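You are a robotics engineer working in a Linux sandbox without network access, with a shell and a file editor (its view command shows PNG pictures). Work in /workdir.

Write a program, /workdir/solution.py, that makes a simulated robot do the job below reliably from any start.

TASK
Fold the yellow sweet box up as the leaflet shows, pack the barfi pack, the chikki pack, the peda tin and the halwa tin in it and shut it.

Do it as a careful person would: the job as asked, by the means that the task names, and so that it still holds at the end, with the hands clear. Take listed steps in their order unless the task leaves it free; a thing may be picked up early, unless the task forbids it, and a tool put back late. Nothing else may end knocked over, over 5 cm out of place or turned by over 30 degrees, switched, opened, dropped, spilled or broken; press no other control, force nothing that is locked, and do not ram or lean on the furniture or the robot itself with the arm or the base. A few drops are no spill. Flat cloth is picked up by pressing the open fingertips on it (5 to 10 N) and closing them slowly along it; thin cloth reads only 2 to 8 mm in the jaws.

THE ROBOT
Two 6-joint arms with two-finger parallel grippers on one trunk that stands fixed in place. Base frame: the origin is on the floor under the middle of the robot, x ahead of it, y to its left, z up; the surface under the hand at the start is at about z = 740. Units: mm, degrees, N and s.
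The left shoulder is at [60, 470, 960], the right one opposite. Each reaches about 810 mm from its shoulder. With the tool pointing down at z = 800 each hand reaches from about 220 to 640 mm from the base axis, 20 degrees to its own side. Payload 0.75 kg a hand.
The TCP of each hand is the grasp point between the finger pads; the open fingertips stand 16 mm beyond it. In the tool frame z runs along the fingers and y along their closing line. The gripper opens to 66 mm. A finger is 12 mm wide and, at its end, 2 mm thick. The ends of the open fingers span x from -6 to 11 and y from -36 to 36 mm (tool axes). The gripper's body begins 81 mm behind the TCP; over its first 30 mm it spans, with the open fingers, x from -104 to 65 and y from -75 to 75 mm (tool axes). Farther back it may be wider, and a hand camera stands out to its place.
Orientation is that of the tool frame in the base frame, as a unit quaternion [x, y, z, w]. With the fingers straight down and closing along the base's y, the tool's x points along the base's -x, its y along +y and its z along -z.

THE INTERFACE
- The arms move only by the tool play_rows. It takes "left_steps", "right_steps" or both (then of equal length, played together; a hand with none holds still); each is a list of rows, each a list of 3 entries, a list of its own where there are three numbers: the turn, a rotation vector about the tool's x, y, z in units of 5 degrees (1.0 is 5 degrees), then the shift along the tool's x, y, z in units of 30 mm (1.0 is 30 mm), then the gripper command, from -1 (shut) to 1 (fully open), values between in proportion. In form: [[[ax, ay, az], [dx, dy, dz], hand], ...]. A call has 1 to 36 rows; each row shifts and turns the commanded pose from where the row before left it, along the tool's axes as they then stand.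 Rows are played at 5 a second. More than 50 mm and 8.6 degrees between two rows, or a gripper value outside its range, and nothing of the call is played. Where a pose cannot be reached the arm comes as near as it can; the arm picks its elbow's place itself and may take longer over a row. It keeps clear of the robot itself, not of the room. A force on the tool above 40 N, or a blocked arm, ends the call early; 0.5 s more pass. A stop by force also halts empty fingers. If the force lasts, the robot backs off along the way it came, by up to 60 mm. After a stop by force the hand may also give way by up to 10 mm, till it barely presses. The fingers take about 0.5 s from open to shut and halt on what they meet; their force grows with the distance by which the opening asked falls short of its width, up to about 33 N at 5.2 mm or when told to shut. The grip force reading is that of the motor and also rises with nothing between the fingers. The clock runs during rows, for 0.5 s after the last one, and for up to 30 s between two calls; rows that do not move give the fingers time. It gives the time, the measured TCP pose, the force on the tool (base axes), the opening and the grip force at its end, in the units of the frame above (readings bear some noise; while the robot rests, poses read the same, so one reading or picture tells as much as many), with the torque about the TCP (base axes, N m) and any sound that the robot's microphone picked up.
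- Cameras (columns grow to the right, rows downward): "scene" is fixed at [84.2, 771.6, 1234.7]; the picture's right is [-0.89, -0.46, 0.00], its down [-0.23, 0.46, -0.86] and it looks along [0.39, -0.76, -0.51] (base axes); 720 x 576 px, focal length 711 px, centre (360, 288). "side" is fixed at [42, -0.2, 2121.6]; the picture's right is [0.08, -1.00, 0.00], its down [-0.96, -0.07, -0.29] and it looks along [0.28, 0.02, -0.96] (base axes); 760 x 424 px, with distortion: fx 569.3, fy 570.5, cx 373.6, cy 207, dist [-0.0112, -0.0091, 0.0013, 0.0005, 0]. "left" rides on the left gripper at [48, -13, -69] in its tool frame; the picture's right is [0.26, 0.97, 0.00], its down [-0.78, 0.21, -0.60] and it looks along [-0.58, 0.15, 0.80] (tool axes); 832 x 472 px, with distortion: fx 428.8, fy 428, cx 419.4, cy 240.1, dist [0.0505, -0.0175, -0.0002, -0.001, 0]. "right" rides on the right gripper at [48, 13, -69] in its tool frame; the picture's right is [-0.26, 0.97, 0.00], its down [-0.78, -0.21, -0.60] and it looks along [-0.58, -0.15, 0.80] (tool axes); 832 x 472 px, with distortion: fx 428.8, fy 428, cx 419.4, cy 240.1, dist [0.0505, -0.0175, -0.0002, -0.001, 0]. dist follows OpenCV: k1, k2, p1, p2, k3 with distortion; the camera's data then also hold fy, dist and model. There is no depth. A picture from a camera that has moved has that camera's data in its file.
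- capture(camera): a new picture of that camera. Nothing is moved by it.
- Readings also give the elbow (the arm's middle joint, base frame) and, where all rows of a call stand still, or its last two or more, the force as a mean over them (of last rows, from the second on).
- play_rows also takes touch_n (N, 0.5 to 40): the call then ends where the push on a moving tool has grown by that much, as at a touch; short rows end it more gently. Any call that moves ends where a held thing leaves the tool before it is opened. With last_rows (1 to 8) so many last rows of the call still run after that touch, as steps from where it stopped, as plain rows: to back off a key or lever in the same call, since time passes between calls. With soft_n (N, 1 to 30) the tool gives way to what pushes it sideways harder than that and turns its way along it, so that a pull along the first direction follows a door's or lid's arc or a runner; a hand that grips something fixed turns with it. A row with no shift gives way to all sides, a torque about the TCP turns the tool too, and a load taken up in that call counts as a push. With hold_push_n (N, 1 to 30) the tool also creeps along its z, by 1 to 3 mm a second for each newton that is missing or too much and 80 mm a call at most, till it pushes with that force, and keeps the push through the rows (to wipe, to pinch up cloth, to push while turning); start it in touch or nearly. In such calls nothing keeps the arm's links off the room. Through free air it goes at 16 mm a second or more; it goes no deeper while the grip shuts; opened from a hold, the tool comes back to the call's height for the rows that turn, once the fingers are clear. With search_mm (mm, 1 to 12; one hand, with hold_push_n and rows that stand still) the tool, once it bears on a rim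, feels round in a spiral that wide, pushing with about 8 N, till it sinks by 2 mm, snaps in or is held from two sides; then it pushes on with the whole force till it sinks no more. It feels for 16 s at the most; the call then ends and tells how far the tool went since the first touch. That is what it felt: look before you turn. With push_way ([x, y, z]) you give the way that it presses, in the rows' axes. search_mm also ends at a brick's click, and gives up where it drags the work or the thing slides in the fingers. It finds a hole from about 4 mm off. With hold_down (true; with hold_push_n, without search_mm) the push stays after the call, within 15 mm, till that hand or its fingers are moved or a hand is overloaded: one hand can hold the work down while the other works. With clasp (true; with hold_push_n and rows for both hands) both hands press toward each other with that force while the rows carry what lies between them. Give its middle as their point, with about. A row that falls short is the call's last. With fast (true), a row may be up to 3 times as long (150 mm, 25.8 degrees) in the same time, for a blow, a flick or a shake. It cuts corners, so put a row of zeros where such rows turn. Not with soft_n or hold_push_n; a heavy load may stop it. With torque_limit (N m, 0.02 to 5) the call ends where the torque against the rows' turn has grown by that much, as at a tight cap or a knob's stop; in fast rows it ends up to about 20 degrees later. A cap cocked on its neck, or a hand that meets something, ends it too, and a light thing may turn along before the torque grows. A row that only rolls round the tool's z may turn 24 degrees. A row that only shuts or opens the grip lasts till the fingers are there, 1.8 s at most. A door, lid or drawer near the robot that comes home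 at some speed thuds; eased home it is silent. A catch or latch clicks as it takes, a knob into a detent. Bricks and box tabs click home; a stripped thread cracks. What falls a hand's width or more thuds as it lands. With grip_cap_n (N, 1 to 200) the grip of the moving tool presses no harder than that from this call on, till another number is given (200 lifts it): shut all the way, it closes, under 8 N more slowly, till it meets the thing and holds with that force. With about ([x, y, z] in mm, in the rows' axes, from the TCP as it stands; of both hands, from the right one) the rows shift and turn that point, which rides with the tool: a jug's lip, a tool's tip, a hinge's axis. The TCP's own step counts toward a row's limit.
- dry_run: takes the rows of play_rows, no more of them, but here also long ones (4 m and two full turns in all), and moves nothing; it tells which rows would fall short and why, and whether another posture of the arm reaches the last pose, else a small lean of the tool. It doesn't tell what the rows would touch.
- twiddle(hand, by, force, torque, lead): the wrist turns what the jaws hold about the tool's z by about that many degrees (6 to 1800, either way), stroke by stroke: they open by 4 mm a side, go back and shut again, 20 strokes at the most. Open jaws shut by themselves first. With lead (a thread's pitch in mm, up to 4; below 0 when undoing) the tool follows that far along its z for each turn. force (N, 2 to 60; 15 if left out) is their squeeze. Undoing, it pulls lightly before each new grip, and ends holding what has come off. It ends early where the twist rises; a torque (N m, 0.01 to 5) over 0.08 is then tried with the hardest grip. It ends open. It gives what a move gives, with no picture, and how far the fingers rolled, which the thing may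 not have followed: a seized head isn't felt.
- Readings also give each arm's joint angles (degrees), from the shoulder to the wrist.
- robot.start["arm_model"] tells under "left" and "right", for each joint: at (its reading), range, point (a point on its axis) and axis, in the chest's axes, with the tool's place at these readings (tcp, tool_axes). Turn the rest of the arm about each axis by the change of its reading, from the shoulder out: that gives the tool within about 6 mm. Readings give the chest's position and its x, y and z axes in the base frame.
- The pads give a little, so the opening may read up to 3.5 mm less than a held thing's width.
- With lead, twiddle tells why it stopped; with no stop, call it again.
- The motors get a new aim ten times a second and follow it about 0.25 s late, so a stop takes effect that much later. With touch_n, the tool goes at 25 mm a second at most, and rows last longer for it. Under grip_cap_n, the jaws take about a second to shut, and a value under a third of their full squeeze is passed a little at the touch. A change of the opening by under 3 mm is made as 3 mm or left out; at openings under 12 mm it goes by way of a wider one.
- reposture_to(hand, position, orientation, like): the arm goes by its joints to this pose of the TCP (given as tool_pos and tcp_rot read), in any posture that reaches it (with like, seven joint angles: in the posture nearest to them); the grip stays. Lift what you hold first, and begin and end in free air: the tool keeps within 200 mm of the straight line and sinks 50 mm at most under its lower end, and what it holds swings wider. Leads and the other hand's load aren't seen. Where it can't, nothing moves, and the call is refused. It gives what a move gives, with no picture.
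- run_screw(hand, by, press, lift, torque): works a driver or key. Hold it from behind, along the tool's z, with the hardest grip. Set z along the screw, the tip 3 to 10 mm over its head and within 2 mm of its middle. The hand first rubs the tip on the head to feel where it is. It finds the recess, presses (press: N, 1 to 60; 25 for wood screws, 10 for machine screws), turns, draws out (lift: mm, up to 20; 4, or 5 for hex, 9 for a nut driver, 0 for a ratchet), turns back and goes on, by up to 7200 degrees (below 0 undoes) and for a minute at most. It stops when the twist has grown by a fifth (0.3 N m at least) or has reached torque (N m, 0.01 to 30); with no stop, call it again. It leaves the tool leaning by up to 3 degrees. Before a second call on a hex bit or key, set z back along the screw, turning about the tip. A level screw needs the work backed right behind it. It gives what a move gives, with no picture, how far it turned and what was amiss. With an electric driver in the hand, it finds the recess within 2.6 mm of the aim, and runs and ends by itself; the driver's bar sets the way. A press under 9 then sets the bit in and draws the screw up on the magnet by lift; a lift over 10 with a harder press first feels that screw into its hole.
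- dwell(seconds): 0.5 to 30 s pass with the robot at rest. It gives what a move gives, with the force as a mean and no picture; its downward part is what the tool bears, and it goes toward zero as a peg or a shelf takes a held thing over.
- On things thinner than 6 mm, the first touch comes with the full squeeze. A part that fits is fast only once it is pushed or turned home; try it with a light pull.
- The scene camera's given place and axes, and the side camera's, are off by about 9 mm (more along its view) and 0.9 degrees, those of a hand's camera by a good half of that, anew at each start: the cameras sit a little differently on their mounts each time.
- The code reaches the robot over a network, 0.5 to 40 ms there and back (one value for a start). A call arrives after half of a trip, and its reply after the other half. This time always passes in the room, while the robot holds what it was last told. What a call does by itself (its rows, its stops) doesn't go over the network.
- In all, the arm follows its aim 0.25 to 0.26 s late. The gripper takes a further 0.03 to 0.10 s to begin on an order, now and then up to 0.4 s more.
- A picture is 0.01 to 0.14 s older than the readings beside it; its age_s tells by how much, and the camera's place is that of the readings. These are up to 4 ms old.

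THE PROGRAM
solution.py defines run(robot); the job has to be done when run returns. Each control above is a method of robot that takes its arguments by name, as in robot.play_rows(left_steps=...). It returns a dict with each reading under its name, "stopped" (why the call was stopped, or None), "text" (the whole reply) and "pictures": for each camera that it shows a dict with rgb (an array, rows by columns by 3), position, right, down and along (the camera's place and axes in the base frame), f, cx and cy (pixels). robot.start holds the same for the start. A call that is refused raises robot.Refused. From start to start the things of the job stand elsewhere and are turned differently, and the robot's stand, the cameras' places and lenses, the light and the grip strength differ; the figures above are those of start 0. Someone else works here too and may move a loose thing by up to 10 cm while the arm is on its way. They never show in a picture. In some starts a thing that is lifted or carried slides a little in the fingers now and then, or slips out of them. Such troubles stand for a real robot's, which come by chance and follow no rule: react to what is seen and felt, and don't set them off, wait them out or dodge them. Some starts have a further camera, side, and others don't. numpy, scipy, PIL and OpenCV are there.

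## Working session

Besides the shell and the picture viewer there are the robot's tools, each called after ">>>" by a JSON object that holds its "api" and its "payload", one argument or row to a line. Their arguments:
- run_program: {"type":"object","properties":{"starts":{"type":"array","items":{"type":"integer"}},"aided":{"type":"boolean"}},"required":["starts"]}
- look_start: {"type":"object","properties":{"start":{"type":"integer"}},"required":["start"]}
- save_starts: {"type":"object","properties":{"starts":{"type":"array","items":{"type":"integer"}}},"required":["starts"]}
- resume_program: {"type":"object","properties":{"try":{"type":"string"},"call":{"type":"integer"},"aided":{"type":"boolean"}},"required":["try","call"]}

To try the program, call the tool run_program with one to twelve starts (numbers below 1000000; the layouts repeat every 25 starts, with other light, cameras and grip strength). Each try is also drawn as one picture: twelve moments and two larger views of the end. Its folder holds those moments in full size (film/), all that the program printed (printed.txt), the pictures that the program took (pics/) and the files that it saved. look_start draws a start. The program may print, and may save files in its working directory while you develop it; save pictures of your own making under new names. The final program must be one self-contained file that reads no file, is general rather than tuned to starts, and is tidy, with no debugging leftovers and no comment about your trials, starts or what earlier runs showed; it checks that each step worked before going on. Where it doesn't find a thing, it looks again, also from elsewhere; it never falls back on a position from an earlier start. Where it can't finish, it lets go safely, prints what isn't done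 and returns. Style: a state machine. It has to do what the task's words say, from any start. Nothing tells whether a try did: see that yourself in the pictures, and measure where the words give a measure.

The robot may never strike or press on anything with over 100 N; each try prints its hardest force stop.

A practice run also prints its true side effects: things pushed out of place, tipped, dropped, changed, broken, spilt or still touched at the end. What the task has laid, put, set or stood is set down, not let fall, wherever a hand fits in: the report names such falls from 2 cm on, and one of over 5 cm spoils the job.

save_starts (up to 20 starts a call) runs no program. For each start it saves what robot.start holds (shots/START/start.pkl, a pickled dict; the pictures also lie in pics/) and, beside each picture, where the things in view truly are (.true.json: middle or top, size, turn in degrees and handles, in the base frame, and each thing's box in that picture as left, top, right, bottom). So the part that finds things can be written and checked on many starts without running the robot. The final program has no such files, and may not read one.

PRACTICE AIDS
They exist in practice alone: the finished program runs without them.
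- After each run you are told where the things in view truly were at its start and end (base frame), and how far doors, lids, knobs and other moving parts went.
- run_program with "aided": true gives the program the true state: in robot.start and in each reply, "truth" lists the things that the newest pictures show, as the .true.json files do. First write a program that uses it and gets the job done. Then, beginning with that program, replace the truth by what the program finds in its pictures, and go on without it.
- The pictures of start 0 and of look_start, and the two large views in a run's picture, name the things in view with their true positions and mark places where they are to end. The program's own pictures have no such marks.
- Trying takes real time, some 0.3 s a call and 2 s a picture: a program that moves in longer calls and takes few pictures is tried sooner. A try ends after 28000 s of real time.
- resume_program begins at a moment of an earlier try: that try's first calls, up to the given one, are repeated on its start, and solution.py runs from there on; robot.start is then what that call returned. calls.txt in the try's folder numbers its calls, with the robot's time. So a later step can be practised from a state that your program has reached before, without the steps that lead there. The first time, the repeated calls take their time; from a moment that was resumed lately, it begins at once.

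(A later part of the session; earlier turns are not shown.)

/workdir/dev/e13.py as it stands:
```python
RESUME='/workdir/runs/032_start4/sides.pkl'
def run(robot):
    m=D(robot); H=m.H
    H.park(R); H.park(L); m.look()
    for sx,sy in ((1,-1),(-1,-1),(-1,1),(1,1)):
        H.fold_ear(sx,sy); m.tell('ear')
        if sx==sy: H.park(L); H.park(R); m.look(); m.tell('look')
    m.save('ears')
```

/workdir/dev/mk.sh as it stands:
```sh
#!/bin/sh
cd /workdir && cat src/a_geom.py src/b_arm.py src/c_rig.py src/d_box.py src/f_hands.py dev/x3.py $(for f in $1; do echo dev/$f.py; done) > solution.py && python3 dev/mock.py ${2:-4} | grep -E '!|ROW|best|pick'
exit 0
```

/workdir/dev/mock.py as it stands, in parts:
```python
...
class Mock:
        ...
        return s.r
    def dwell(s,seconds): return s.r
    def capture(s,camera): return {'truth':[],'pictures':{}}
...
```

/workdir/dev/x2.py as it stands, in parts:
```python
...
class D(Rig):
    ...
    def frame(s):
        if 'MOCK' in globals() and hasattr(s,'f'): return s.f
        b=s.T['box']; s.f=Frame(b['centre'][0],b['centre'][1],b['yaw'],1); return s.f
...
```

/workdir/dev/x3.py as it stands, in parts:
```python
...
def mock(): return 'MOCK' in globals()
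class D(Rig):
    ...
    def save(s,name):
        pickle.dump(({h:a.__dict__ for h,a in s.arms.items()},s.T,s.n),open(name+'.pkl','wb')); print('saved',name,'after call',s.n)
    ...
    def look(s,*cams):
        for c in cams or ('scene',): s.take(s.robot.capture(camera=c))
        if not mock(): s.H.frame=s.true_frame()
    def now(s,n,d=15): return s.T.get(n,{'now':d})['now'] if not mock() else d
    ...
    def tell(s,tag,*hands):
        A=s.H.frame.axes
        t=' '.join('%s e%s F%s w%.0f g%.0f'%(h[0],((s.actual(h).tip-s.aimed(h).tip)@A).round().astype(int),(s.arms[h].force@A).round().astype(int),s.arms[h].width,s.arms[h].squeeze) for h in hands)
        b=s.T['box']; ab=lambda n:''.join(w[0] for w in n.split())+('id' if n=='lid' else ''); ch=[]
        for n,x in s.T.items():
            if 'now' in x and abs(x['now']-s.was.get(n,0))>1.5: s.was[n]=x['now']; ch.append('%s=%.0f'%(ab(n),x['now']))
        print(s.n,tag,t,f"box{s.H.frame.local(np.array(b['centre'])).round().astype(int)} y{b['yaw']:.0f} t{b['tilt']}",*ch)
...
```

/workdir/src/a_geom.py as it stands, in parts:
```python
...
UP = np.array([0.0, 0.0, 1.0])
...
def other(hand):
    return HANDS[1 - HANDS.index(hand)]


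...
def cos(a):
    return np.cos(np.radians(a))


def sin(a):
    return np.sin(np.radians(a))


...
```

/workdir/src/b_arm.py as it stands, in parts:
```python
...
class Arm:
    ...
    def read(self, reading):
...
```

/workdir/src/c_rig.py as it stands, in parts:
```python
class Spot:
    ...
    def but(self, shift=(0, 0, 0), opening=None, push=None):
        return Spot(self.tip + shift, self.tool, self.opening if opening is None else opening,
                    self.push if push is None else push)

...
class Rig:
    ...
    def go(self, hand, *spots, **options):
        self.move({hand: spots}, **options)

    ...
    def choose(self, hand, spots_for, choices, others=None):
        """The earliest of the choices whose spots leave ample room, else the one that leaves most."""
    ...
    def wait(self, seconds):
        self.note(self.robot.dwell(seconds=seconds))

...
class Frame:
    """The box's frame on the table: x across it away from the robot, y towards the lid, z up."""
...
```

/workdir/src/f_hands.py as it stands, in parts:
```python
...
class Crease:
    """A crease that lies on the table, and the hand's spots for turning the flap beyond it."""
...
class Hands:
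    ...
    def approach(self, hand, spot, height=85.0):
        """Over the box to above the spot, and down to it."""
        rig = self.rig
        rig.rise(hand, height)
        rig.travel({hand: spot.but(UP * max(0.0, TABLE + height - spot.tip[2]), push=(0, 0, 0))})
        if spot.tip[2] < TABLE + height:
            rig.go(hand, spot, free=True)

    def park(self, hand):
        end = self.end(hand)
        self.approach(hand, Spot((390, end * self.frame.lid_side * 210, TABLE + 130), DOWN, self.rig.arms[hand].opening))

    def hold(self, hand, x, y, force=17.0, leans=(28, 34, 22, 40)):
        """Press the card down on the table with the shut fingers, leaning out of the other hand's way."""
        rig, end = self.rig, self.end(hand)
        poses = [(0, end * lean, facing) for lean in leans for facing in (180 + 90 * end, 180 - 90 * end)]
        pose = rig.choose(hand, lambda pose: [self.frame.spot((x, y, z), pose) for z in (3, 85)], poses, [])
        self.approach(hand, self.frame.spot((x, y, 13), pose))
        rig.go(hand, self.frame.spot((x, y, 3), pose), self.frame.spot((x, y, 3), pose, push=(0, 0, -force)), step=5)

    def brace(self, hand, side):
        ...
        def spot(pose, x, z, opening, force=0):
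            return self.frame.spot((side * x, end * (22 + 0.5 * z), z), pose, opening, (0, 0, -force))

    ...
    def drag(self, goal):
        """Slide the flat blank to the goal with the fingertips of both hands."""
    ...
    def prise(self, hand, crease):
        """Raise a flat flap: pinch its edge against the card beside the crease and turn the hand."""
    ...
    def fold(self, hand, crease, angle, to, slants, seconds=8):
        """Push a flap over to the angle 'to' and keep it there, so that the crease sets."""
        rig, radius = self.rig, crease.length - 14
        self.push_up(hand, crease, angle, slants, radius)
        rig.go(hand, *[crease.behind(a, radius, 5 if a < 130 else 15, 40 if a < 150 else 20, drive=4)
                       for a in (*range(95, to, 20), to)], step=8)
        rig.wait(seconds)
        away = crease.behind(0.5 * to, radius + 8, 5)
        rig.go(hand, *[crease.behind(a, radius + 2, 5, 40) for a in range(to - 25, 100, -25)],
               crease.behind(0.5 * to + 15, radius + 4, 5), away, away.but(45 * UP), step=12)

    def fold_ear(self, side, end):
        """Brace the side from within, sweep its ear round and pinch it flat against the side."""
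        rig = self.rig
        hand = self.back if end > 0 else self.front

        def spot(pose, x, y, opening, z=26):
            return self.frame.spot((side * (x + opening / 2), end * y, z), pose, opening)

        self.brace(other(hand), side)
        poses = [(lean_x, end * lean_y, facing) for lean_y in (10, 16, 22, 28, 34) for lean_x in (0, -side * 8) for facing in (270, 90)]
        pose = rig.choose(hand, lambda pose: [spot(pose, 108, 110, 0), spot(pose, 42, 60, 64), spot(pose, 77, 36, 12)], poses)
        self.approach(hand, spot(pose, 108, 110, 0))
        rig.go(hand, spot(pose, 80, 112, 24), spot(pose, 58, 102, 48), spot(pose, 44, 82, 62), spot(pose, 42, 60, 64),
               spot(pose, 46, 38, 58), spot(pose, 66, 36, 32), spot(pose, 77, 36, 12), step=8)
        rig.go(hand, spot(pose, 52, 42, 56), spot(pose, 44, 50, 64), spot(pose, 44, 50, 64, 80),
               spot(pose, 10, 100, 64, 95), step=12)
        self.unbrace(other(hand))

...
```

```bash
cd /workdir; cat > dev/e14.py <<'E'
RESUME='/workdir/runs/033_start4/ears.pkl'
def run(robot):
    m=D(robot); H=m.H
    m.prise(R,'inner wall,wall top',(0,-125.5),(0,-1),51.5)
    H.hold(L,0,50,leans=(34,28)); m.save('held')
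    roll2(m)
def roll2(m):
    H=m.H; rig=m; hand=R
    def spot(pose, y, z, lean, opening, push=(0, 0)):
        middle = (0, y - opening / 2 * cos(lean), z - opening / 2 * sin(lean))
        return H.frame.spot(middle, (pose[0], -lean, pose[1]), opening, (0,*push))
    def path(pose):
        P=[spot(pose,-190,4,36,0,(0,-2)), spot(pose,-176,3,36,0,(4,-1))]
        for a in (22,36,50,65):
            P.append(spot(pose,-71.6-101*cos(a)+2,1.5+101*sin(a)-15,36,0,(3*cos(a)+2*sin(a),2*cos(a)-3*sin(a))))
        P+=[spot(pose,-92,86,34,10,(3,0)), spot(pose,-70,89,32,30,(4,0)), spot(pose,-50,84,30,48,(4,-1)), spot(pose,-38,73,28,52,(3,-3)),
            spot(pose,-34,59,26,50,(1,-4)), spot(pose,-35,45,16,44,(0,-4)), spot(pose,-43,32,6,34,(0,-3)), spot(pose,-54,24,0,22), spot(pose,-63,22,0,10)]
        return P
    pose = rig.choose(hand, path, [(slant, facing) for slant in (0, 8, -8,16,-16) for facing in (180, 0)]); print('pick',pose)
    P=path(pose)
    H.approach(hand,P[0].but(8*UP,push=(0,0,0)))
    k0=0
    for k in (2,4,6,8,10,11,12,13,15):
        rig.go(hand,*P[k0:k],step=7); k0=k; rig.tell('roll %d'%k,hand)
    m.save('rolled0')
    rig.go(hand, P[-1].but(opening=0), grip_cap_n=25); rig.tell('pinch', hand)
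    rig.go(hand, P[-1].but(opening=40), P[-1].but(70 * UP, 40), grip_cap_n=200); rig.tell('off', hand)
    m.look(); m.tell('end'); m.save('rolled')
E
dev/mk.sh e14
```

```text
pick (0, 180)
```

>>> {"api": "resume_program", "payload": {
  "try": "033_start4",
  "call": 95,
  "aided": true
}}

```text
start 4: the program crashed; ended at 307 s after 26 calls; force stops 2, the hardest at 45 N; side effects: sweet box is still touched; sweet box inner is still touched; picture: runs/035_start4/film.png
truly, at the start (base frame, mm): yellow sweet box middle [381.0, -28.0, 741.0], turned 13.0 degrees; barfi pack middle [377.0, -422.0, 751.0], turned -134.0 degrees; yellow sweet box inside top [381.0, -26.0, 743.0], turned 13.0 degrees; chikki pack middle [495.0, -452.0, 750.0], turned -146.0 degrees; peda tin middle [536.0, 279.0, 751.0], turned -115.0 degrees; halwa tin middle [580.0, 379.0, 751.0], turned -88.0 degrees; yellow sweet box lid middle [338.0, 157.0, 741.0], turned to -0.0 degrees (shut 90.0, open 0.0); yellow sweet box back wall middle [359.0, 67.0, 741.0], turned to -0.0 degrees (shut 90.0, open 0.0); yellow sweet box left lid wing middle [243.0, 137.0, 741.0], turned to 0.0 degrees (shut 90.0, open 0.0); yellow sweet box left front ear middle [300.0, -147.0, 741.0], turned to -0.0 degrees (shut 90.0, open 0.0); yellow sweet box left back ear middle [255.0, 42.0, 741.0], turned to 0.0 degrees (shut 90.0, open 0.0); yellow sweet box lid flap middle [318.0, 242.0, 741.0], turned to 0.0 degrees (shut 90.0, open 0.0); yellow sweet box front wall middle [404.0, -122.0, 741.0], turned to -0.0 degrees (shut 90.0, open 0.0); yellow sweet box right lid wing middle [431.0, 182.0, 741.0], turned to 0.0 degrees (shut 90.0, open 0.0); yellow sweet box wall top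 middle [410.0, -150.0, 741.0], turned to -0.0 degrees (shut 90.0, open 0.0); yellow sweet box inner wall middle [417.0, -178.0, 741.0], turned to -0.0 degrees (shut 90.0, open 0.0)
truly, at the end (base frame, mm): yellow sweet box middle [398.0, -55.0, 741.0], turned 2.0 degrees; yellow sweet box inside top [398.0, -53.0, 743.0], turned 2.0 degrees; chikki pack middle [495.0, -452.0, 750.0], turned -146.0 degrees; peda tin middle [536.0, 279.0, 751.0], turned -115.0 degrees; halwa tin middle [580.0, 379.0, 751.0], turned -88.0 degrees; yellow sweet box wall top middle [400.0, -119.0, 795.0], turned to 38.8 degrees (shut 90.0, open 0.0); yellow sweet box inner wall middle [399.0, -92.0, 797.0], turned to 45.6 degrees (shut 90.0, open 0.0); yellow sweet box back wall middle [395.0, 43.0, 742.0], turned to 0.3 degrees (shut 90.0, open 0.0); yellow sweet box front wall middle [400.0, -124.0, 767.0], turned to 95.2 degrees (shut 90.0, open 0.0); yellow sweet box left back ear middle [338.0, 13.0, 772.0], turned to 86.6 degrees (shut 90.0, open 0.0); yellow sweet box right back ear middle [454.0, 17.0, 772.0], turned to 87.0 degrees (shut 90.0, open 0.0); yellow sweet box right front ear middle [463.0, -103.0, 771.0], turned to 128.7 degrees (shut 90.0, open 0.0); yellow sweet box left front ear middle [337.0, -108.0, 771.0], turned to 125.1 degrees (shut 90.0, open 0.0); yellow sweet box left side middle [312.0, -57.0, 767.0], turned to 79.4 degrees (shut 90.0, open 0.0); yellow sweet box right side middle [484.0, -52.0, 767.0], turned to 79.4 degrees (shut 90.0, open 0.0); yellow sweet box lid middle [393.0, 135.0, 742.0], turned to -0.3 degrees (shut 90.0, open 0.0)
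truly, parts that move: yellow sweet box lid turns from 90 (shut) to 0 (open) degrees: -0 at the start, -0.3 to -0 on the way, -0.3 at the end; yellow sweet box back wall turns from 90 (shut) to 0 (open) degrees: -0 at the start, -0 to 0.3 on the way, 0.3 at the end; yellow sweet box left lid wing turns from 90 (shut) to 0 (open) degrees: 0 at the start, 0 to 0.3 on the way, 0.3 at the end; yellow sweet box left front ear turns from 90 (shut) to 0 (open) degrees: -0 at the start, -0 to 125.1 on the way, 125.1 at the end; yellow sweet box left back ear turns from 90 (shut) to 0 (open) degrees: 0 at the start, 0 to 86.6 on the way, 86.6 at the end; yellow sweet box lid flap turns from 90 (shut) to 0 (open) degrees: 0 at the start, 0 to 0.3 on the way, 0.3 at the end; yellow sweet box front wall turns from 90 (shut) to 0 (open) degrees: -0 at the start, -0.2 to 96 on the way, 95.2 at the end; yellow sweet box right lid wing turns from 90 (shut) to 0 (open) degrees: 0 at the start, 0 to 0.2 on the way, 0.2 at the end
assed its limit at 40 N (the readings are from after the stop); the commanded pose is now the me']
103 prised  box[0 0 2] y1 t0 lfe=73 lbe=87 iw=19 rfe=85 rbe=88 ls=72 rs=81
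saved held after call 107
pick (0, 180)
111 roll 2 r e[ 0  1 -1] F[-7 -5  5] w0 g20 box[0 0 1] y1 t0
112 roll 4 r e[ 0  1 -2] F[ 1 -2 -6] w0 g19 box[0 0 1] y1 t0 fw=13 wt=10 iw=39
113 roll 6 r e[ 0 -2 -2] F[-1 -2 -5] w0 g19 box[0 0 1] y1 t0 fw=42
114 roll 8 r e[2 3 3] F[-4 -5  3] w30 g0 box[0 0 1] y1 t0 lfe=83 fw=73 iw=37 ls=70
115 roll 10 r e[0 4 1] F[-4 -3  5] w52 g1 box[0 0 1] y1 t0 lfe=100 fw=90 wt=14 iw=50 rfe=91
116 roll 11 r e[0 7 5] F[-4 -1 10] w50 g3 box[0 0 1] y1 t0 lfe=110 fw=94 iw=60 rfe=120 ls=74
117 roll 12 r e[ 1 10 15] F[-10  -7  22] w45 g2 box[0 0 1] y1 t0 lfe=113 fw=96 iw=64 rfe=131 ls=76 rs=78
118 roll 13 r e[ 0 15 25] F[-13 -11  31] w41 g21 box[0 0 1] y1 t0 wt=12 iw=71 rfe=127
119 roll 15 r e[ 4 15 34] F[-7 -4 32] w20 g24 box[0 0 1] y1 t0 lfe=118 wt=24 iw=61 rfe=123 ls=78
saved rolled0 after call 119
120 pinch r e[ 6 11 33] F[-6 -4 30] w0 g17 box[1 1 1] y1 t0 lfe=125 wt=42 iw=40 rfe=127
121 >> ['stopped in row 2 (right hand): the force on the tool passed its limit at 45 N (the readings are from after the stop); the commanded pose is now the me']
Traceback (most recent call last):
  File "solution.py", line 701, in run
    roll2(m)
    ~~~~~^^^
  File "solution.py", line 722, in roll2
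    rig.go(hand, P[-1].but(opening=40), P[-1].but(70 * UP, 40), grip_cap_n=200); rig.tell('off', hand)
    ~~~~~~^^^^^^^^^^^^^^^^^^^^^^^^^^^^^^^^^^^^^^^^^^^^^^^^^^^^^^^^^^^^^^^^^^^^^
  File "solution.py", line 312, in go
    self.move({hand: spots}, **options)
    ~~~~~~~~~^^^^^^^^^^^^^^^^^^^^^^^^^^
  File "solution.py", line 309, in move
    self.play(self.line_steps(paths, step), free, **options)
    ~~~~~~~~~^^^^^^^^^^^^^^^^^^^^^^^^^^^^^^^^^^^^^^^^^^^^^^^
  File "solution.py", line 678, in play
    Rig.play(s,steps,free and not mock(),**o)
    ~~~~~~~~^^^^^^^^^^^^^^^^^^^^^^^^^^^^^^^^^
  File "solution.py", line 303, in play
    raise Stopped(self.reply["stopped"] or "a pose was out of reach")
<run_path>.Stopped: stopped in row 2 (right hand): the force on the tool passed its limit at 45 N (the readings are from after the stop); the commanded pose is now the measured one
```

```bash
cd /workdir; cat > dev/e14.py <<'E'
RESUME='/workdir/runs/035_start4/held.pkl'
def run(robot):
    m=D(robot); H=m.H
    roll2(m)
def roll2(m):
    H=m.H; rig=m; hand=R
    def spot(pose, y, z, lean, opening, push=(0, 0)):
        middle = (0, y - opening / 2 * cos(lean), z - opening / 2 * sin(lean))
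        return H.frame.spot(middle, (pose[0], -lean, pose[1]), opening, (0,*push))
    def path(pose):
        P=[spot(pose,-190,4,36,0,(0,-2)), spot(pose,-176,3,36,0,(4,-1))]
        for a in (22,36,50,65):
            P.append(spot(pose,-71.6-101*cos(a)+2,1.5+101*sin(a)-15,36,0,(3*cos(a)+2*sin(a),2*cos(a)-3*sin(a))))
        P+=[spot(pose,-98,83,34,10,(2,0)), spot(pose,-78,84,32,30,(2,-1)), spot(pose,-59,77,30,48,(1,-3)), spot(pose,-48,61,28,52,(0,-5)),
            spot(pose,-47,44,16,42,(0,-4)), spot(pose,-52,29,6,29,(0,-2)), spot(pose,-59,23,0,18), spot(pose,-63,22,0,10)]
        return P
    pose = rig.choose(hand, path, [(slant, facing) for slant in (0, 8, -8,16,-16) for facing in (180, 0)]); print('pick',pose)
    P=path(pose)
    H.approach(hand,P[0].but(8*UP,push=(0,0,0)))
    k0=0
    for k in (6,8,9,10,11,12,14):
        rig.go(hand,*P[k0:k],step=7); k0=k; rig.tell('roll %d'%k,hand)
    m.save('rolled0')
    rig.go(hand, P[-1].but(opening=0), grip_cap_n=25); rig.tell('pinch', hand)
    rig.go(hand, P[-1].but(opening=40), P[-1].but(70 * UP, 40), grip_cap_n=200); rig.tell('off', hand)
    m.look(); m.tell('end'); m.save('rolled')
E
dev/mk.sh e14
```

```text
pick (0, 180)Traceback (most recent call last):
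  File "/workdir/dev/mock.py", line 25, in <module>
    os.chdir('/tmp'); G={}; exec(open('/workdir/solution.py').read(),G); G['MOCK']=True; G['run'](Mock(int(sys.argv[1]),G))
                                                                                         ~~~~~~~~^^^^^^^^^^^^^^^^^^^^^^^^^^
  File "<string>", line 699, in run
  File "<string>", line 714, in roll2
  File "<string>", line 493, in approach
  File "<string>", line 327, in travel
AttributeError: 'Mock' object has no attribute 'reposture_to'
```

>>> {"api": "resume_program", "payload": {
  "try": "035_start4",
  "call": 107,
  "aided": true
}}

```text
start 4: the program crashed; ended at 297 s after 9 calls; force stops 2, the hardest at 40 N; side effects: sweet box is still touched; sweet box inner is still touched; picture: runs/036_start4/film.png
truly, at the start (base frame, mm): yellow sweet box middle [381.0, -28.0, 741.0], turned 13.0 degrees; barfi pack middle [377.0, -422.0, 751.0], turned -134.0 degrees; yellow sweet box inside top [381.0, -26.0, 743.0], turned 13.0 degrees; chikki pack middle [495.0, -452.0, 750.0], turned -146.0 degrees; peda tin middle [536.0, 279.0, 751.0], turned -115.0 degrees; halwa tin middle [580.0, 379.0, 751.0], turned -88.0 degrees; yellow sweet box lid middle [338.0, 157.0, 741.0], turned to -0.0 degrees (shut 90.0, open 0.0); yellow sweet box back wall middle [359.0, 67.0, 741.0], turned to -0.0 degrees (shut 90.0, open 0.0); yellow sweet box left lid wing middle [243.0, 137.0, 741.0], turned to 0.0 degrees (shut 90.0, open 0.0); yellow sweet box left front ear middle [300.0, -147.0, 741.0], turned to -0.0 degrees (shut 90.0, open 0.0); yellow sweet box left back ear middle [255.0, 42.0, 741.0], turned to 0.0 degrees (shut 90.0, open 0.0); yellow sweet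 box lid flap middle [318.0, 242.0, 741.0], turned to 0.0 degrees (shut 90.0, open 0.0); yellow sweet box front wall middle [404.0, -122.0, 741.0], turned to -0.0 degrees (shut 90.0, open 0.0); yellow sweet box right lid wing middle [431.0, 182.0, 741.0], turned to 0.0 degrees (shut 90.0, open 0.0); yellow sweet box wall top middle [410.0, -150.0, 741.0], turned to -0.0 degrees (shut 90.0, open 0.0); yellow sweet box inner wall middle [417.0, -178.0, 741.0], turned to -0.0 degrees (shut 90.0, open 0.0)
truly, at the end (base frame, mm): yellow sweet box middle [397.0, -55.0, 741.0], turned 1.0 degrees; yellow sweet box inside top [397.0, -54.0, 743.0], turned 1.0 degrees; chikki pack middle [495.0, -452.0, 750.0], turned -146.0 degrees; peda tin middle [536.0, 279.0, 751.0], turned -115.0 degrees; halwa tin middle [580.0, 379.0, 751.0], turned -88.0 degrees; yellow sweet box wall top middle [399.0, -119.0, 795.0], turned to 27.1 degrees (shut 90.0, open 0.0); yellow sweet box inner wall middle [398.0, -92.0, 801.0], turned to 48.5 degrees (shut 90.0, open 0.0); yellow sweet box back wall middle [395.0, 42.0, 742.0], turned to 0.1 degrees (shut 90.0, open 0.0); yellow sweet box front wall middle [399.0, -124.0, 767.0], turned to 96.8 degrees (shut 90.0, open 0.0); yellow sweet box left back ear middle [335.0, 13.0, 774.0], turned to 86.6 degrees (shut 90.0, open 0.0); yellow sweet box right back ear middle [455.0, 16.0, 773.0], turned to 87.0 degrees (shut 90.0, open 0.0); yellow sweet box left front ear middle [335.0, -110.0, 773.0], turned to 120.5 degrees (shut 90.0, open 0.0); yellow sweet box right front ear middle [464.0, -103.0, 771.0], turned to 131.5 degrees (shut 90.0, open 0.0); yellow sweet box left side middle [309.0, -57.0, 766.0], turned to 74.8 degrees (shut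 90.0, open 0.0); yellow sweet box right side middle [485.0, -54.0, 767.0], turned to 77.2 degrees (shut 90.0, open 0.0); yellow sweet box lid middle [393.0, 134.0, 742.0], turned to -0.1 degrees (shut 90.0, open 0.0)
truly, parts that move: yellow sweet box lid turns from 90 (shut) to 0 (open) degrees: -0 at the start, -0.1 to -0 on the way, -0.1 at the end; yellow sweet box back wall turns from 90 (shut) to 0 (open) degrees: -0 at the start, -0 to 0.2 on the way, 0.1 at the end; yellow sweet box left lid wing turns from 90 (shut) to 0 (open) degrees: 0 at the start, 0 to 0.3 on the way, 0.3 at the end; yellow sweet box left front ear turns from 90 (shut) to 0 (open) degrees: -0 at the start, -0 to 120.5 on the way, 120.5 at the end; yellow sweet box left back ear turns from 90 (shut) to 0 (open) degrees: 0 at the start, 0 to 86.6 on the way, 86.6 at the end; yellow sweet box lid flap turns from 90 (shut) to 0 (open) degrees: 0 at the start, 0 to 0.3 on the way, 0.3 at the end; yellow sweet box front wall turns from 90 (shut) to 0 (open) degrees: -0 at the start, -0.2 to 96.8 on the way, 96.8 at the end; yellow sweet box right lid wing turns from 90 (shut) to 0 (open) degrees: 0 at the start, 0 to 0.2 on the way, 0.2 at the end
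pick (0, 180)
111 roll 6 r e[ 1 -2 -2] F[-1 -3 -4] w0 g20 box[0 0 1] y1 t0 lfe=73 lbe=87 fw=42 wt=11 iw=40 rfe=85 rbe=87 ls=72 rs=81
112 roll 8 r e[2 0 0] F[-3 -5  4] w30 g0 box[0 0 1] y1 t0 lfe=81 fw=69 iw=38 ls=70
113 roll 9 r e[ 2 -3 -2] F[-6 -5  5] w48 g0 box[0 0 1] y1 t0 lfe=90 fw=87 wt=8 iw=34 rfe=89
114 roll 10 r e[ 2 -1  2] F[-6 -4 10] w52 g2 box[0 0 1] y1 t0 lfe=108 fw=94 wt=17 iw=48 rfe=119 ls=72
115 roll 11 r e[ 2  3 15] F[-13 -12  25] w41 g0 box[0 0 1] y1 t0 lfe=115 fw=97 wt=23 rfe=136 ls=75 rs=78
116 >> ['stopped in row 4 (right hand): the force on the tool passed its limit at 40 N (the readings are from after the stop); the commanded pose is now the me']
Traceback (most recent call last):
  File "solution.py", line 699, in run
    roll2(m)
    ~~~~~^^^
  File "solution.py", line 717, in roll2
    rig.go(hand,*P[k0:k],step=7); k0=k; rig.tell('roll %d'%k,hand)
    ~~~~~~^^^^^^^^^^^^^^^^^^^^^^
  File "solution.py", line 312, in go
    self.move({hand: spots}, **options)
    ~~~~~~~~~^^^^^^^^^^^^^^^^^^^^^^^^^^
  File "solution.py", line 309, in move
    self.play(self.line_steps(paths, step), free, **options)
    ~~~~~~~~~^^^^^^^^^^^^^^^^^^^^^^^^^^^^^^^^^^^^^^^^^^^^^^^
  File "solution.py", line 678, in play
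    Rig.play(s,steps,free and not mock(),**o)
    ~~~~~~~~^^^^^^^^^^^^^^^^^^^^^^^^^^^^^^^^^
  File "solution.py", line 303, in play
    raise Stopped(self.reply["stopped"] or "a pose was out of reach")
<run_path>.Stopped: stopped in row 4 (right hand): the force on the tool passed its limit at 40 N (the readings are from after the stop); the commanded pose is now the measured one
```

```bash
cd /workdir; python3 - <<'E'
p='dev/mock.py'; s=open(p).read()
s=s.replace("    def dwell(","    def reposture_to(s,**k): return s.r\n    def dwell(")
open(p,'w').write(s)
p='dev/e14.py'; s=open(p).read()
a=s.index("        for a in (22"); b=s.index("        return P")
s=s[:a]+'''        P+=[spot(pose,-163,26,36,0,(3.5,1)), spot(pose,-140,55,36,0,(4,0)), spot(pose,-118,62,36,0,(4,-2)), spot(pose,-97,72,34,10,(3.5,-3)),
            spot(pose,-77,75,32,28,(2.5,-4)), spot(pose,-58,72,30,44,(1.5,-4)), spot(pose,-49,59,28,50,(0,-6)),
            spot(pose,-48,44,16,42,(0,-4)), spot(pose,-52,29,6,29,(0,-2)), spot(pose,-59,23,0,18), spot(pose,-63,22,0,10)]
'''+s[b:]
s=s.replace("(6,8,9,10,11,12,14)","(4,5,6,7,8,9,10,11,13)")
open(p,'w').write(s)
E
dev/mk.sh e14
```

```text
pick (0, 180)
```

>>> {"api": "resume_program", "payload": {
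  "try": "035_start4",
  "call": 107,
  "aided": true
}}

```text
start 4: the program crashed; ended at 300 s after 12 calls; force stops 1, the hardest at 40 N; side effects: sweet box is still touched; sweet box roll is still touched; sweet box inner is still touched; picture: runs/037_start4/film.png
truly, at the start (base frame, mm): yellow sweet box middle [381.0, -28.0, 741.0], turned 13.0 degrees; barfi pack middle [377.0, -422.0, 751.0], turned -134.0 degrees; yellow sweet box inside top [381.0, -26.0, 743.0], turned 13.0 degrees; chikki pack middle [495.0, -452.0, 750.0], turned -146.0 degrees; peda tin middle [536.0, 279.0, 751.0], turned -115.0 degrees; halwa tin middle [580.0, 379.0, 751.0], turned -88.0 degrees; yellow sweet box lid middle [338.0, 157.0, 741.0], turned to -0.0 degrees (shut 90.0, open 0.0); yellow sweet box back wall middle [359.0, 67.0, 741.0], turned to -0.0 degrees (shut 90.0, open 0.0); yellow sweet box left lid wing middle [243.0, 137.0, 741.0], turned to 0.0 degrees (shut 90.0, open 0.0); yellow sweet box left front ear middle [300.0, -147.0, 741.0], turned to -0.0 degrees (shut 90.0, open 0.0); yellow sweet box left back ear middle [255.0, 42.0, 741.0], turned to 0.0 degrees (shut 90.0, open 0.0); yellow sweet box lid flap middle [318.0, 242.0, 741.0], turned to 0.0 degrees (shut 90.0, open 0.0); yellow sweet box front wall middle [404.0, -122.0, 741.0], turned to -0.0 degrees (shut 90.0, open 0.0); yellow sweet box right lid wing middle [431.0, 182.0, 741.0], turned to 0.0 degrees (shut 90.0, open 0.0); yellow sweet box wall top middle [410.0, -150.0, 741.0], turned to -0.0 degrees (shut 90.0, open 0.0); yellow sweet box inner wall middle [417.0, -178.0, 741.0], turned to -0.0 degrees (shut 90.0, open 0.0)
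truly, at the end (base frame, mm): yellow sweet box middle [398.0, -55.0, 741.0], turned 1.0 degrees; barfi pack middle [377.0, -422.0, 751.0], turned -134.0 degrees; yellow sweet box inside top [398.0, -54.0, 743.0], turned 1.0 degrees; chikki pack middle [495.0, -452.0, 750.0], turned -146.0 degrees; peda tin middle [536.0, 279.0, 751.0], turned -115.0 degrees; halwa tin middle [580.0, 379.0, 751.0], turned -88.0 degrees; yellow sweet box inner wall middle [399.0, -95.0, 797.0], turned to 75.4 degrees (shut 90.0, open 0.0); yellow sweet box wall top middle [399.0, -121.0, 796.0], turned to 12.9 degrees (shut 90.0, open 0.0); yellow sweet box back wall middle [395.0, 42.0, 742.0], turned to 0.2 degrees (shut 90.0, open 0.0); yellow sweet box front wall middle [399.0, -125.0, 767.0], turned to 95.1 degrees (shut 90.0, open 0.0); yellow sweet box left back ear middle [337.0, 13.0, 772.0], turned to 86.6 degrees (shut 90.0, open 0.0); yellow sweet box right back ear middle [454.0, 16.0, 772.0], turned to 87.0 degrees (shut 90.0, open 0.0); yellow sweet box left front ear middle [336.0, -108.0, 771.0], turned to 126.3 degrees (shut 90.0, open 0.0); yellow sweet box right front ear middle [462.0, -105.0, 771.0], turned to 126.1 degrees (shut 90.0, open 0.0); yellow sweet box left side middle [311.0, -57.0, 767.0], turned to 78.4 degrees (shut 90.0, open 0.0); yellow sweet box right side middle [484.0, -53.0, 767.0], turned to 79.3 degrees (shut 90.0, open 0.0)
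truly, parts that move: yellow sweet box lid turns from 90 (shut) to 0 (open) degrees: -0 at the start, -0.1 to -0 on the way, -0.1 at the end; yellow sweet box back wall turns from 90 (shut) to 0 (open) degrees: -0 at the start, -0 to 0.2 on the way, 0.2 at the end; yellow sweet box left lid wing turns from 90 (shut) to 0 (open) degrees: 0 at the start, 0 to 0 on the way, 0 at the end; yellow sweet box left front ear turns from 90 (shut) to 0 (open) degrees: -0 at the start, -0 to 127 on the way, 126.3 at the end; yellow sweet box left back ear turns from 90 (shut) to 0 (open) degrees: 0 at the start, 0 to 86.6 on the way, 86.6 at the end; yellow sweet box lid flap turns from 90 (shut) to 0 (open) degrees: 0 at the start, 0 to 0 on the way, 0 at the end; yellow sweet box front wall turns from 90 (shut) to 0 (open) degrees: -0 at the start, -0 to 95.6 on the way, 95.1 at the end; yellow sweet box right lid wing turns from 90 (shut) to 0 (open) degrees: 0 at the start, 0 to 0 on the way, 0 at the end
pick (0, 180)
111 roll 4 r e[ 1 -1  0] F[ 2 -2 -7] w0 g20 box[0 0 1] y1 t0 lfe=73 lbe=87 fw=19 wt=12 iw=42 rfe=85 rbe=87 ls=72 rs=81
112 roll 5 r e[ 2 -4 -2] F[-7 -8  2] w0 g20 box[0 0 1] y1 t0 fw=23 wt=15 iw=56
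113 roll 6 r e[ 1 -3 -2] F[ 0 -3 -3] w9 g0 box[0 0 1] y1 t0 fw=40 iw=62
114 roll 7 r e[ 2 -2 -3] F[-2 -4  3] w28 g0 box[0 0 1] y1 t0 fw=53 iw=69
115 roll 8 r e[ 1 -2 -3] F[-4 -5  4] w44 g0 box[0 0 1] y1 t0 lfe=80 fw=66 iw=74 ls=70
116 roll 9 r e[1 5 5] F[-3 -1 13] w52 g4 box[0 0 1] y1 t0 lfe=101 fw=80 wt=14 rfe=87
117 roll 10 r e[ 1 15 13] F[-3  2 15] w44 g5 box[0 0 1] y1 t0 lfe=119 fw=91 rfe=94 ls=75
118 roll 11 r e[ 1 17 24] F[-11  -6  29] w34 g13 box[0 0 1] y1 t0 lfe=127 fw=96 wt=11 iw=78 rfe=131 ls=79 rs=79
119 >> ['stopped in row 4 (right hand): the force on the tool passed its limit at 40 N (the readings are from after the stop); the commanded pose is now the me']
Traceback (most recent call last):
  File "solution.py", line 699, in run
    roll2(m)
    ~~~~~^^^
  File "solution.py", line 716, in roll2
    rig.go(hand,*P[k0:k],step=7); k0=k; rig.tell('roll %d'%k,hand)
    ~~~~~~^^^^^^^^^^^^^^^^^^^^^^
  File "solution.py", line 312, in go
    self.move({hand: spots}, **options)
    ~~~~~~~~~^^^^^^^^^^^^^^^^^^^^^^^^^^
  File "solution.py", line 309, in move
    self.play(self.line_steps(paths, step), free, **options)
    ~~~~~~~~~^^^^^^^^^^^^^^^^^^^^^^^^^^^^^^^^^^^^^^^^^^^^^^^
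  File "solution.py", line 678, in play
    Rig.play(s,steps,free and not mock(),**o)
    ~~~~~~~~^^^^^^^^^^^^^^^^^^^^^^^^^^^^^^^^^
  File "solution.py", line 303, in play
    raise Stopped(self.reply["stopped"] or "a pose was out of reach")
<run_path>.Stopped: stopped in row 4 (right hand): the force on the tool passed its limit at 40 N (the readings are from after the stop); the commanded pose is now the measured one
```

```bash
cd /workdir; python3 - <<'E'
p='src/f_hands.py'; s=open(p).read()
s=s.replace("""40 if a < 150 else 20, drive=4)
                       for a in (*range(95, to, 20), to)], step=8)
        rig.wait(seconds)""","""40 if a < 140 else 20, drive=4 if a < 130 else 9)
                       for a in (*range(95, to, 20), to)], step=8)
        rig.tell('over', hand)
        rig.wait(seconds)""")
s=s.replace("end * (22 + 0.5 * z), z)","end * (12 + 0.5 * z), z)")
open(p,'w').write(s)
s=open('dev/e14.py').read(); r=s[s.index('def roll2'):]
open('dev/r2.py','w').write(r)
open('dev/e12.py','w').write('''def run(robot):
    m=D(robot); H=m.H
    goal=Frame(388,-70,0,1); H.drag(goal); H.frame=goal; m.tell('dragged'); H.park(L); m.look()
    m.prise(R,'right side',(81.6,-45),(1,0),51); m.prise(R,'left side',(-81.6,-45),(-1,0),51)
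    H.park(R); m.save('prised'); H.hold(L,0,45)
    for sx,name in ((-1,'left side'),(1,'right side')):
        H.fold(R,Crease(H.frame,(sx*81.6,-25),(sx,0),51),m.now(name),150,(-10,-15,-20,-25)); m.tell(name,R)
    H.park(R); H.park(L); m.look(); m.save('sides')
    for sx,sy in ((1,-1),(-1,-1),(-1,1),(1,1)):
        H.fold_ear(sx,sy); m.tell('ear')
        if sx==sy: H.park(L); H.park(R); m.look(); m.tell('look')
    m.save('ears')
    m.prise(R,'inner wall,wall top',(0,-125.5),(0,-1),51.5)
    H.hold(L,0,50,leans=(34,28)); m.save('held')
    roll2(m)
''')
E
dev/mk.sh "r2 e12"
```

```text
pick (0, 180)
```

>>> {"api": "run_program", "payload": {
  "starts": [4],
  "aided": true
}}

```text
start 4: the program ran to its end; ended at 303 s after 120 calls; force stops 0; side effects: sweet box is still touched; picture: runs/038_start4/film.png
truly, at the start (base frame, mm): yellow sweet box middle [381.0, -28.0, 741.0], turned 13.0 degrees; barfi pack middle [377.0, -422.0, 751.0], turned -134.0 degrees; yellow sweet box inside top [381.0, -26.0, 743.0], turned 13.0 degrees; chikki pack middle [495.0, -452.0, 750.0], turned -146.0 degrees; peda tin middle [536.0, 279.0, 751.0], turned -115.0 degrees; halwa tin middle [580.0, 379.0, 751.0], turned -88.0 degrees; yellow sweet box lid middle [338.0, 157.0, 741.0], turned to -0.0 degrees (shut 90.0, open 0.0); yellow sweet box back wall middle [359.0, 67.0, 741.0], turned to -0.0 degrees (shut 90.0, open 0.0); yellow sweet box left lid wing middle [243.0, 137.0, 741.0], turned to 0.0 degrees (shut 90.0, open 0.0); yellow sweet box left front ear middle [300.0, -147.0, 741.0], turned to -0.0 degrees (shut 90.0, open 0.0); yellow sweet box left back ear middle [255.0, 42.0, 741.0], turned to 0.0 degrees (shut 90.0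, open 0.0); yellow sweet box lid flap middle [318.0, 242.0, 741.0], turned to 0.0 degrees (shut 90.0, open 0.0); yellow sweet box front wall middle [404.0, -122.0, 741.0], turned to -0.0 degrees (shut 90.0, open 0.0); yellow sweet box right lid wing middle [431.0, 182.0, 741.0], turned to 0.0 degrees (shut 90.0, open 0.0); yellow sweet box wall top middle [410.0, -150.0, 741.0], turned to -0.0 degrees (shut 90.0, open 0.0); yellow sweet box inner wall middle [417.0, -178.0, 741.0], turned to -0.0 degrees (shut 90.0, open 0.0)
truly, at the end (base frame, mm): yellow sweet box middle [382.0, -55.0, 741.0], turned 6.0 degrees; barfi pack middle [377.0, -422.0, 751.0], turned -134.0 degrees; yellow sweet box inside top [382.0, -53.0, 743.0], turned 6.0 degrees; chikki pack middle [495.0, -452.0, 750.0], turned -146.0 degrees; peda tin middle [536.0, 279.0, 751.0], turned -115.0 degrees; halwa tin middle [580.0, 379.0, 751.0], turned -88.0 degrees; yellow sweet box back wall middle [372.0, 42.0, 741.0], turned to 0.2 degrees (shut 90.0, open 0.0); yellow sweet box left back ear middle [320.0, 10.0, 769.0], turned to 84.8 degrees (shut 90.0, open 0.0); yellow sweet box inner wall middle [395.0, -176.0, 785.0], turned to 79.3 degrees (shut 90.0, open 0.0); yellow sweet box left front ear middle [335.0, -130.0, 769.0], turned to 86.6 degrees (shut 90.0, open 0.0); yellow sweet box right back ear middle [461.0, 49.0, 767.0], turned to -16.4 degrees (shut 90.0, open 0.0); yellow sweet box right side middle [463.0, -47.0, 767.0], turned to 90.0 degrees (shut 90.0, open 0.0); yellow sweet box left side middle [299.0, -64.0, 767.0], turned to 85.1 degrees (shut 90.0, open 0.0); yellow sweet box front wall middle [392.0, -151.0, 749.0], turned to 18.1 degrees (shut 90.0, open 0.0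); yellow sweet box wall top middle [395.0, -178.0, 759.0], turned to 3.0 degrees (shut 90.0, open 0.0); yellow sweet box lid middle [363.0, 133.0, 742.0], turned to -0.2 degrees (shut 90.0, open 0.0)
truly, parts that move: yellow sweet box lid turns from 90 (shut) to 0 (open) degrees: -0 at the start, -0.5 to 0.1 on the way, -0.2 at the end; yellow sweet box back wall turns from 90 (shut) to 0 (open) degrees: -0 at the start, -0.1 to 0.4 on the way, 0.2 at the end; yellow sweet box left lid wing turns from 90 (shut) to 0 (open) degrees: 0 at the start, 0 to 0.1 on the way, 0.1 at the end; yellow sweet box left front ear turns from 90 (shut) to 0 (open) degrees: -0 at the start, -26.6 to 169.3 on the way, 86.6 at the end; yellow sweet box left back ear turns from 90 (shut) to 0 (open) degrees: 0 at the start, -26.6 to 165.6 on the way, 84.8 at the end; yellow sweet box lid flap turns from 90 (shut) to 0 (open) degrees: 0 at the start, 0 to 0 on the way, 0 at the end; yellow sweet box front wall turns from 90 (shut) to 0 (open) degrees: -0 at the start, -0.2 to 40.9 on the way, 18.1 at the end; yellow sweet box right lid wing turns from 90 (shut) to 0 (open) degrees: 0 at the start, 0 to 0.3 on the way, 0.3 at the end
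5 dragged  box[-1  3  2] y4 t0
16 prised  box[0 0 1] y2 t0
24 prised  box[0 0 2] y-1 t0 rs=19
31 >> ['stopped in row 2 (right hand): the held thing left the tool; the commanded pose is now the measured one']
33 prised  box[0 0 2] y0 t0 ls=20
saved prised after call 35
44 over r e[ 0 -1  0] F[-2 -1 19] w20 g0 box[4 0 1] y1 t0 lfe=-15 lbe=-15 ls=142
46 left side r e[-3 -2 -7] F[ 0  0 -5] w66 g0 box[4 0 1] y1 t0 lfe=-12 lbe=-12 ls=86
51 over r e[ 4 -6  0] F[-5 -9 20] w19 g0 box[ 1 -1  1] y0 t0 rfe=-20 rbe=-20 rs=144
53 right side r e[-1 -2 -9] F[ 2  1 -4] w66 g0 box[ 1 -1  1] y0 t0 rfe=-32 rbe=-32 rs=91
saved sides after call 57
65 ear  box[ 1 -1  2] y1 t0 rfe=-74
73 ear  box[-1 -1  2] y0 t0 lfe=87
76 look  box[0 0 2] y0 t0
84 ear  box[-2  0  2] y0 t0 lbe=85
92 ear  box[ 1 -1  2] y0 t0 rbe=-16
95 look  box[0 0 2] y0 t0
saved ears after call 95
102 prised  box[0 0 2] y6 t0 iw=15
saved held after call 105
pick (0, 180)
109 roll 4 r e[ 1 -1  1] F[-1 -3 -5] w0 g17 box[0 0 1] y6 t0 fw=16 wt=15 iw=43
110 roll 5 r e[ 1 -4 -2] F[-7 -6  3] w0 g18 box[0 1 1] y6 t0 fw=19 iw=62
111 roll 6 r e[ 0 -2 -2] F[ 0 -2 -4] w10 g0 box[0 1 1] y6 t0 fw=31 iw=73
112 roll 7 r e[ 0 -4 -4] F[-5 -5  4] w28 g0 box[0 1 1] y6 t0 fw=41 iw=81
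113 roll 8 r e[ 0 -7 -5] F[-7 -7  6] w44 g1 box[0 1 1] y6 t0 fw=34 iw=90
114 roll 9 r e[  0 -13  -9] F[-7 -8  5] w51 g2 box[0 1 1] y6 t0 fw=19 iw=126
115 roll 10 r e[ 2 -9 -5] F[-7 -8  4] w43 g1 box[0 1 1] y6 t0 wt=11 iw=134
116 roll 11 r e[ 2 -6 -2] F[-7 -7  4] w30 g1 box[0 1 1] y6 t0 fw=21 iw=143
117 roll 13 r e[ 3 -1  1] F[-1 -2  3] w11 g1 box[0 1 1] y6 t0 iw=147
saved rolled0 after call 117
118 pinch r e[1 1 1] F[-6 -4  2] w0 g19 box[0 1 1] y6 t0 fw=18 wt=3 iw=79
119 off r e[ 0 -2 -1] F[ 0  0 -5] w40 g0 box[0 1 1] y6 t0
120 end  box[0 0 1] y6 t0
saved rolled after call 120
```

```bash
cd /workdir; python3 - <<'E'
p='src/f_hands.py'; s=open(p).read()
s=s.replace("[spot(pose, 108, 110, 0), spot(pose, 42, 60, 64)","[spot(pose, 125, 90, 0), spot(pose, 108, 108, 0), spot(pose, 42, 60, 64)")
s=s.replace("self.approach(hand, spot(pose, 108, 110, 0))\n        rig.go(hand, spot(pose, 80, 112, 24)","self.approach(hand, spot(pose, 125, 90, 0))\n        rig.go(hand, spot(pose, 105, 106, 0), spot(pose, 80, 112, 24)")
open(p,'w').write(s)
open('dev/e13.py','w').write('''RESUME='/workdir/runs/038_start4/sides.pkl'
def run(robot):
    m=D(robot); H=m.H
    for sx,sy in ((1,-1),(-1,-1),(-1,1),(1,1)):
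        H.fold_ear(sx,sy); m.tell('ear')
        if sx==sy: H.park(L); H.park(R); m.look(); m.tell('look')
    m.save('ears')
    m.prise(R,'inner wall,wall top',(0,-125.5),(0,-1),51.5)
    H.hold(L,0,50,leans=(34,28)); m.save('held')
    roll2(m)
''')
E
dev/mk.sh "r2 e13"
```

```text
pick (0, 180)
```

>>> {"api": "resume_program", "payload": {
  "try": "038_start4",
  "call": 57,
  "aided": true
}}

```text
start 4: the program crashed; ended at 299 s after 58 calls; force stops 0; side effects: sweet box is still touched; sweet box inner is still touched; picture: runs/039_start4/film.png
truly, at the start (base frame, mm): yellow sweet box middle [381.0, -28.0, 741.0], turned 13.0 degrees; barfi pack middle [377.0, -422.0, 751.0], turned -134.0 degrees; yellow sweet box inside top [381.0, -26.0, 743.0], turned 13.0 degrees; chikki pack middle [495.0, -452.0, 750.0], turned -146.0 degrees; peda tin middle [536.0, 279.0, 751.0], turned -115.0 degrees; halwa tin middle [580.0, 379.0, 751.0], turned -88.0 degrees; yellow sweet box lid middle [338.0, 157.0, 741.0], turned to -0.0 degrees (shut 90.0, open 0.0); yellow sweet box back wall middle [359.0, 67.0, 741.0], turned to -0.0 degrees (shut 90.0, open 0.0); yellow sweet box left lid wing middle [243.0, 137.0, 741.0], turned to 0.0 degrees (shut 90.0, open 0.0); yellow sweet box left front ear middle [300.0, -147.0, 741.0], turned to -0.0 degrees (shut 90.0, open 0.0); yellow sweet box left back ear middle [255.0, 42.0, 741.0], turned to 0.0 degrees (shut 90.0, open 0.0); yellow sweet box lid flap middle [318.0, 242.0, 741.0], turned to 0.0 degrees (shut 90.0, open 0.0); yellow sweet box front wall middle [404.0, -122.0, 741.0], turned to -0.0 degrees (shut 90.0, open 0.0); yellow sweet box right lid wing middle [431.0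, 182.0, 741.0], turned to 0.0 degrees (shut 90.0, open 0.0); yellow sweet box wall top middle [410.0, -150.0, 741.0], turned to -0.0 degrees (shut 90.0, open 0.0); yellow sweet box inner wall middle [417.0, -178.0, 741.0], turned to -0.0 degrees (shut 90.0, open 0.0)
truly, at the end (base frame, mm): yellow sweet box middle [415.0, -45.0, 747.0], turned 9.0 degrees; barfi pack middle [377.0, -422.0, 751.0], turned -134.0 degrees; yellow sweet box inside top [414.0, -44.0, 748.0], turned 9.0 degrees; chikki pack middle [495.0, -452.0, 750.0], turned -146.0 degrees; peda tin middle [536.0, 279.0, 751.0], turned -115.0 degrees; halwa tin middle [580.0, 379.0, 751.0], turned -88.0 degrees; yellow sweet box inner wall middle [435.0, -171.0, 785.0], turned to 82.2 degrees (shut 90.0, open 0.0); yellow sweet box back wall middle [399.0, 51.0, 741.0], turned to 4.5 degrees (shut 90.0, open 0.0); yellow sweet box wall top middle [434.0, -169.0, 759.0], turned to 4.0 degrees (shut 90.0, open 0.0); yellow sweet box left back ear middle [348.0, 17.0, 770.0], turned to 86.2 degrees (shut 90.0, open 0.0); yellow sweet box right back ear middle [463.0, 37.0, 774.0], turned to 84.3 degrees (shut 90.0, open 0.0); yellow sweet box front wall middle [430.0, -141.0, 756.0], turned to 2.6 degrees (shut 90.0, open 0.0); yellow sweet box left side middle [331.0, -57.0, 772.0], turned to 84.7 degrees (shut 90.0, open 0.0); yellow sweet box left front ear middle [371.0, -121.0, 780.0], turned to 86.9 degrees (shut 90.0, open 0.0); yellow sweet box right side middle [502.0, -29.0, 772.0], turned to 73.9 degrees (shut 90.0, open 0.0); yellow sweet box right front ear middle [515.0, -126.0, 780.0], turned to 5.1 degrees (shut 90.0, open 0.0)
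truly, parts that move: yellow sweet box lid turns from 90 (shut) to 0 (open) degrees: -0 at the start, -0.5 to -0 on the way, -0.1 at the end; yellow sweet box back wall turns from 90 (shut) to 0 (open) degrees: -0 at the start, -0 to 5.7 on the way, 4.5 at the end; yellow sweet box left lid wing turns from 90 (shut) to 0 (open) degrees: 0 at the start, 0 to 0.1 on the way, 0.1 at the end; yellow sweet box left front ear turns from 90 (shut) to 0 (open) degrees: -0 at the start, -26.6 to 169.7 on the way, 86.9 at the end; yellow sweet box left back ear turns from 90 (shut) to 0 (open) degrees: 0 at the start, -26.6 to 167.4 on the way, 86.2 at the end; yellow sweet box lid flap turns from 90 (shut) to 0 (open) degrees: 0 at the start, 0 to 0 on the way, 0 at the end; yellow sweet box front wall turns from 90 (shut) to 0 (open) degrees: -0 at the start, -1.6 to 2.6 on the way, 2.6 at the end; yellow sweet box right lid wing turns from 90 (shut) to 0 (open) degrees: 0 at the start, 0 to 0.3 on the way, 0.3 at the end
65 ear  box[-2 -4  2] y0 t0 lfe=-11 lbe=-11 rfe=4 rbe=-32 ls=85 rs=92
73 ear  box[-1 -3  1] y0 t0 lfe=87
76 look  box[0 0 1] y0 t0
84 ear  box[-2 -1  1] y-1 t0 lbe=87
92 ear  box[ 3 -3  1] y0 t0 rbe=85
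95 look  box[0 0 1] y0 t0
saved ears after call 95
101 >> ['stopped in row 2 (right hand): the held thing left the tool; the commanded pose is now the measured one']
103 prised  box[0 0 2] y0 t0 iw=19
saved held after call 107
pick (0, 180)
111 roll 4 r e[ 2 -2 -1] F[ 1 -3 -7] w0 g19 box[0 1 5] y1 t3 bw=3 fw=2 wt=12 iw=58 rs=78
112 roll 5 r e[ 2 -8 -5] F[ -8 -11   2] w0 g20 box[0 1 5] y1 t3 wt=7 iw=81
113 roll 6 r e[  8 -26 -11] F[ -5 -18  -4] w7 g0 box[3 3 7] y2 t4 wt=6 iw=83
114 roll 7 r e[ 22 -39  -9] F[ -9 -25   6] w24 g0 box[10  8  8] y5 t6 bw=6 iw=85 rs=76
115 >> ['stopped in row 3 (right hand): the arm was blocked (hand on something outside); the commanded pose is now the measured one']
Traceback (most recent call last):
  File "solution.py", line 727, in run
    roll2(m)
    ~~~~~^^^
  File "solution.py", line 713, in roll2
    rig.go(hand,*P[k0:k],step=7); k0=k; rig.tell('roll %d'%k,hand)
    ~~~~~~^^^^^^^^^^^^^^^^^^^^^^
  File "solution.py", line 312, in go
    self.move({hand: spots}, **options)
    ~~~~~~~~~^^^^^^^^^^^^^^^^^^^^^^^^^^
  File "solution.py", line 309, in move
    self.play(self.line_steps(paths, step), free, **options)
    ~~~~~~~~~^^^^^^^^^^^^^^^^^^^^^^^^^^^^^^^^^^^^^^^^^^^^^^^
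  File "solution.py", line 679, in play
    Rig.play(s,steps,free and not mock(),**o)
    ~~~~~~~~^^^^^^^^^^^^^^^^^^^^^^^^^^^^^^^^^
  File "solution.py", line 303, in play
    raise Stopped(self.reply["stopped"] or "a pose was out of reach")
<run_path>.Stopped: stopped in row 3 (right hand): the arm was blocked (hand on something outside); the commanded pose is now the measured one
```

```bash
cd /workdir; python3 - <<'E'
p='src/f_hands.py'; s=open(p).read()
a=s.index("        rig.go(hand, spot(pose, 105, 106, 0)"); b=s.index("        rig.go(hand, spot(pose, 52, 42, 56)")
s=s[:a]+'''        print(pose)
        for sp in (spot(pose, 105, 106, 0), spot(pose, 80, 112, 24), spot(pose, 58, 102, 48), spot(pose, 44, 82, 62), spot(pose, 42, 60, 64),
               spot(pose, 46, 38, 58), spot(pose, 66, 36, 32), spot(pose, 77, 36, 12)):
            rig.go(hand, sp, step=8); rig.tell('', hand, other(hand))
'''+s[b:]
open('/tmp/f_dbg.py','w').write(s)
E
cp src/f_hands.py /tmp/f_keep.py; cp /tmp/f_dbg.py src/f_hands.py
cat > dev/e15.py <<'E'
RESUME='/workdir/runs/038_start4/sides.pkl'
def run(robot):
    m=D(robot); H=m.H
    H.fold_ear(1,-1); m.tell('ear')
E
dev/mk.sh e15; cp /tmp/f_keep.py src/f_hands.py
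```

```text
(no output)
```

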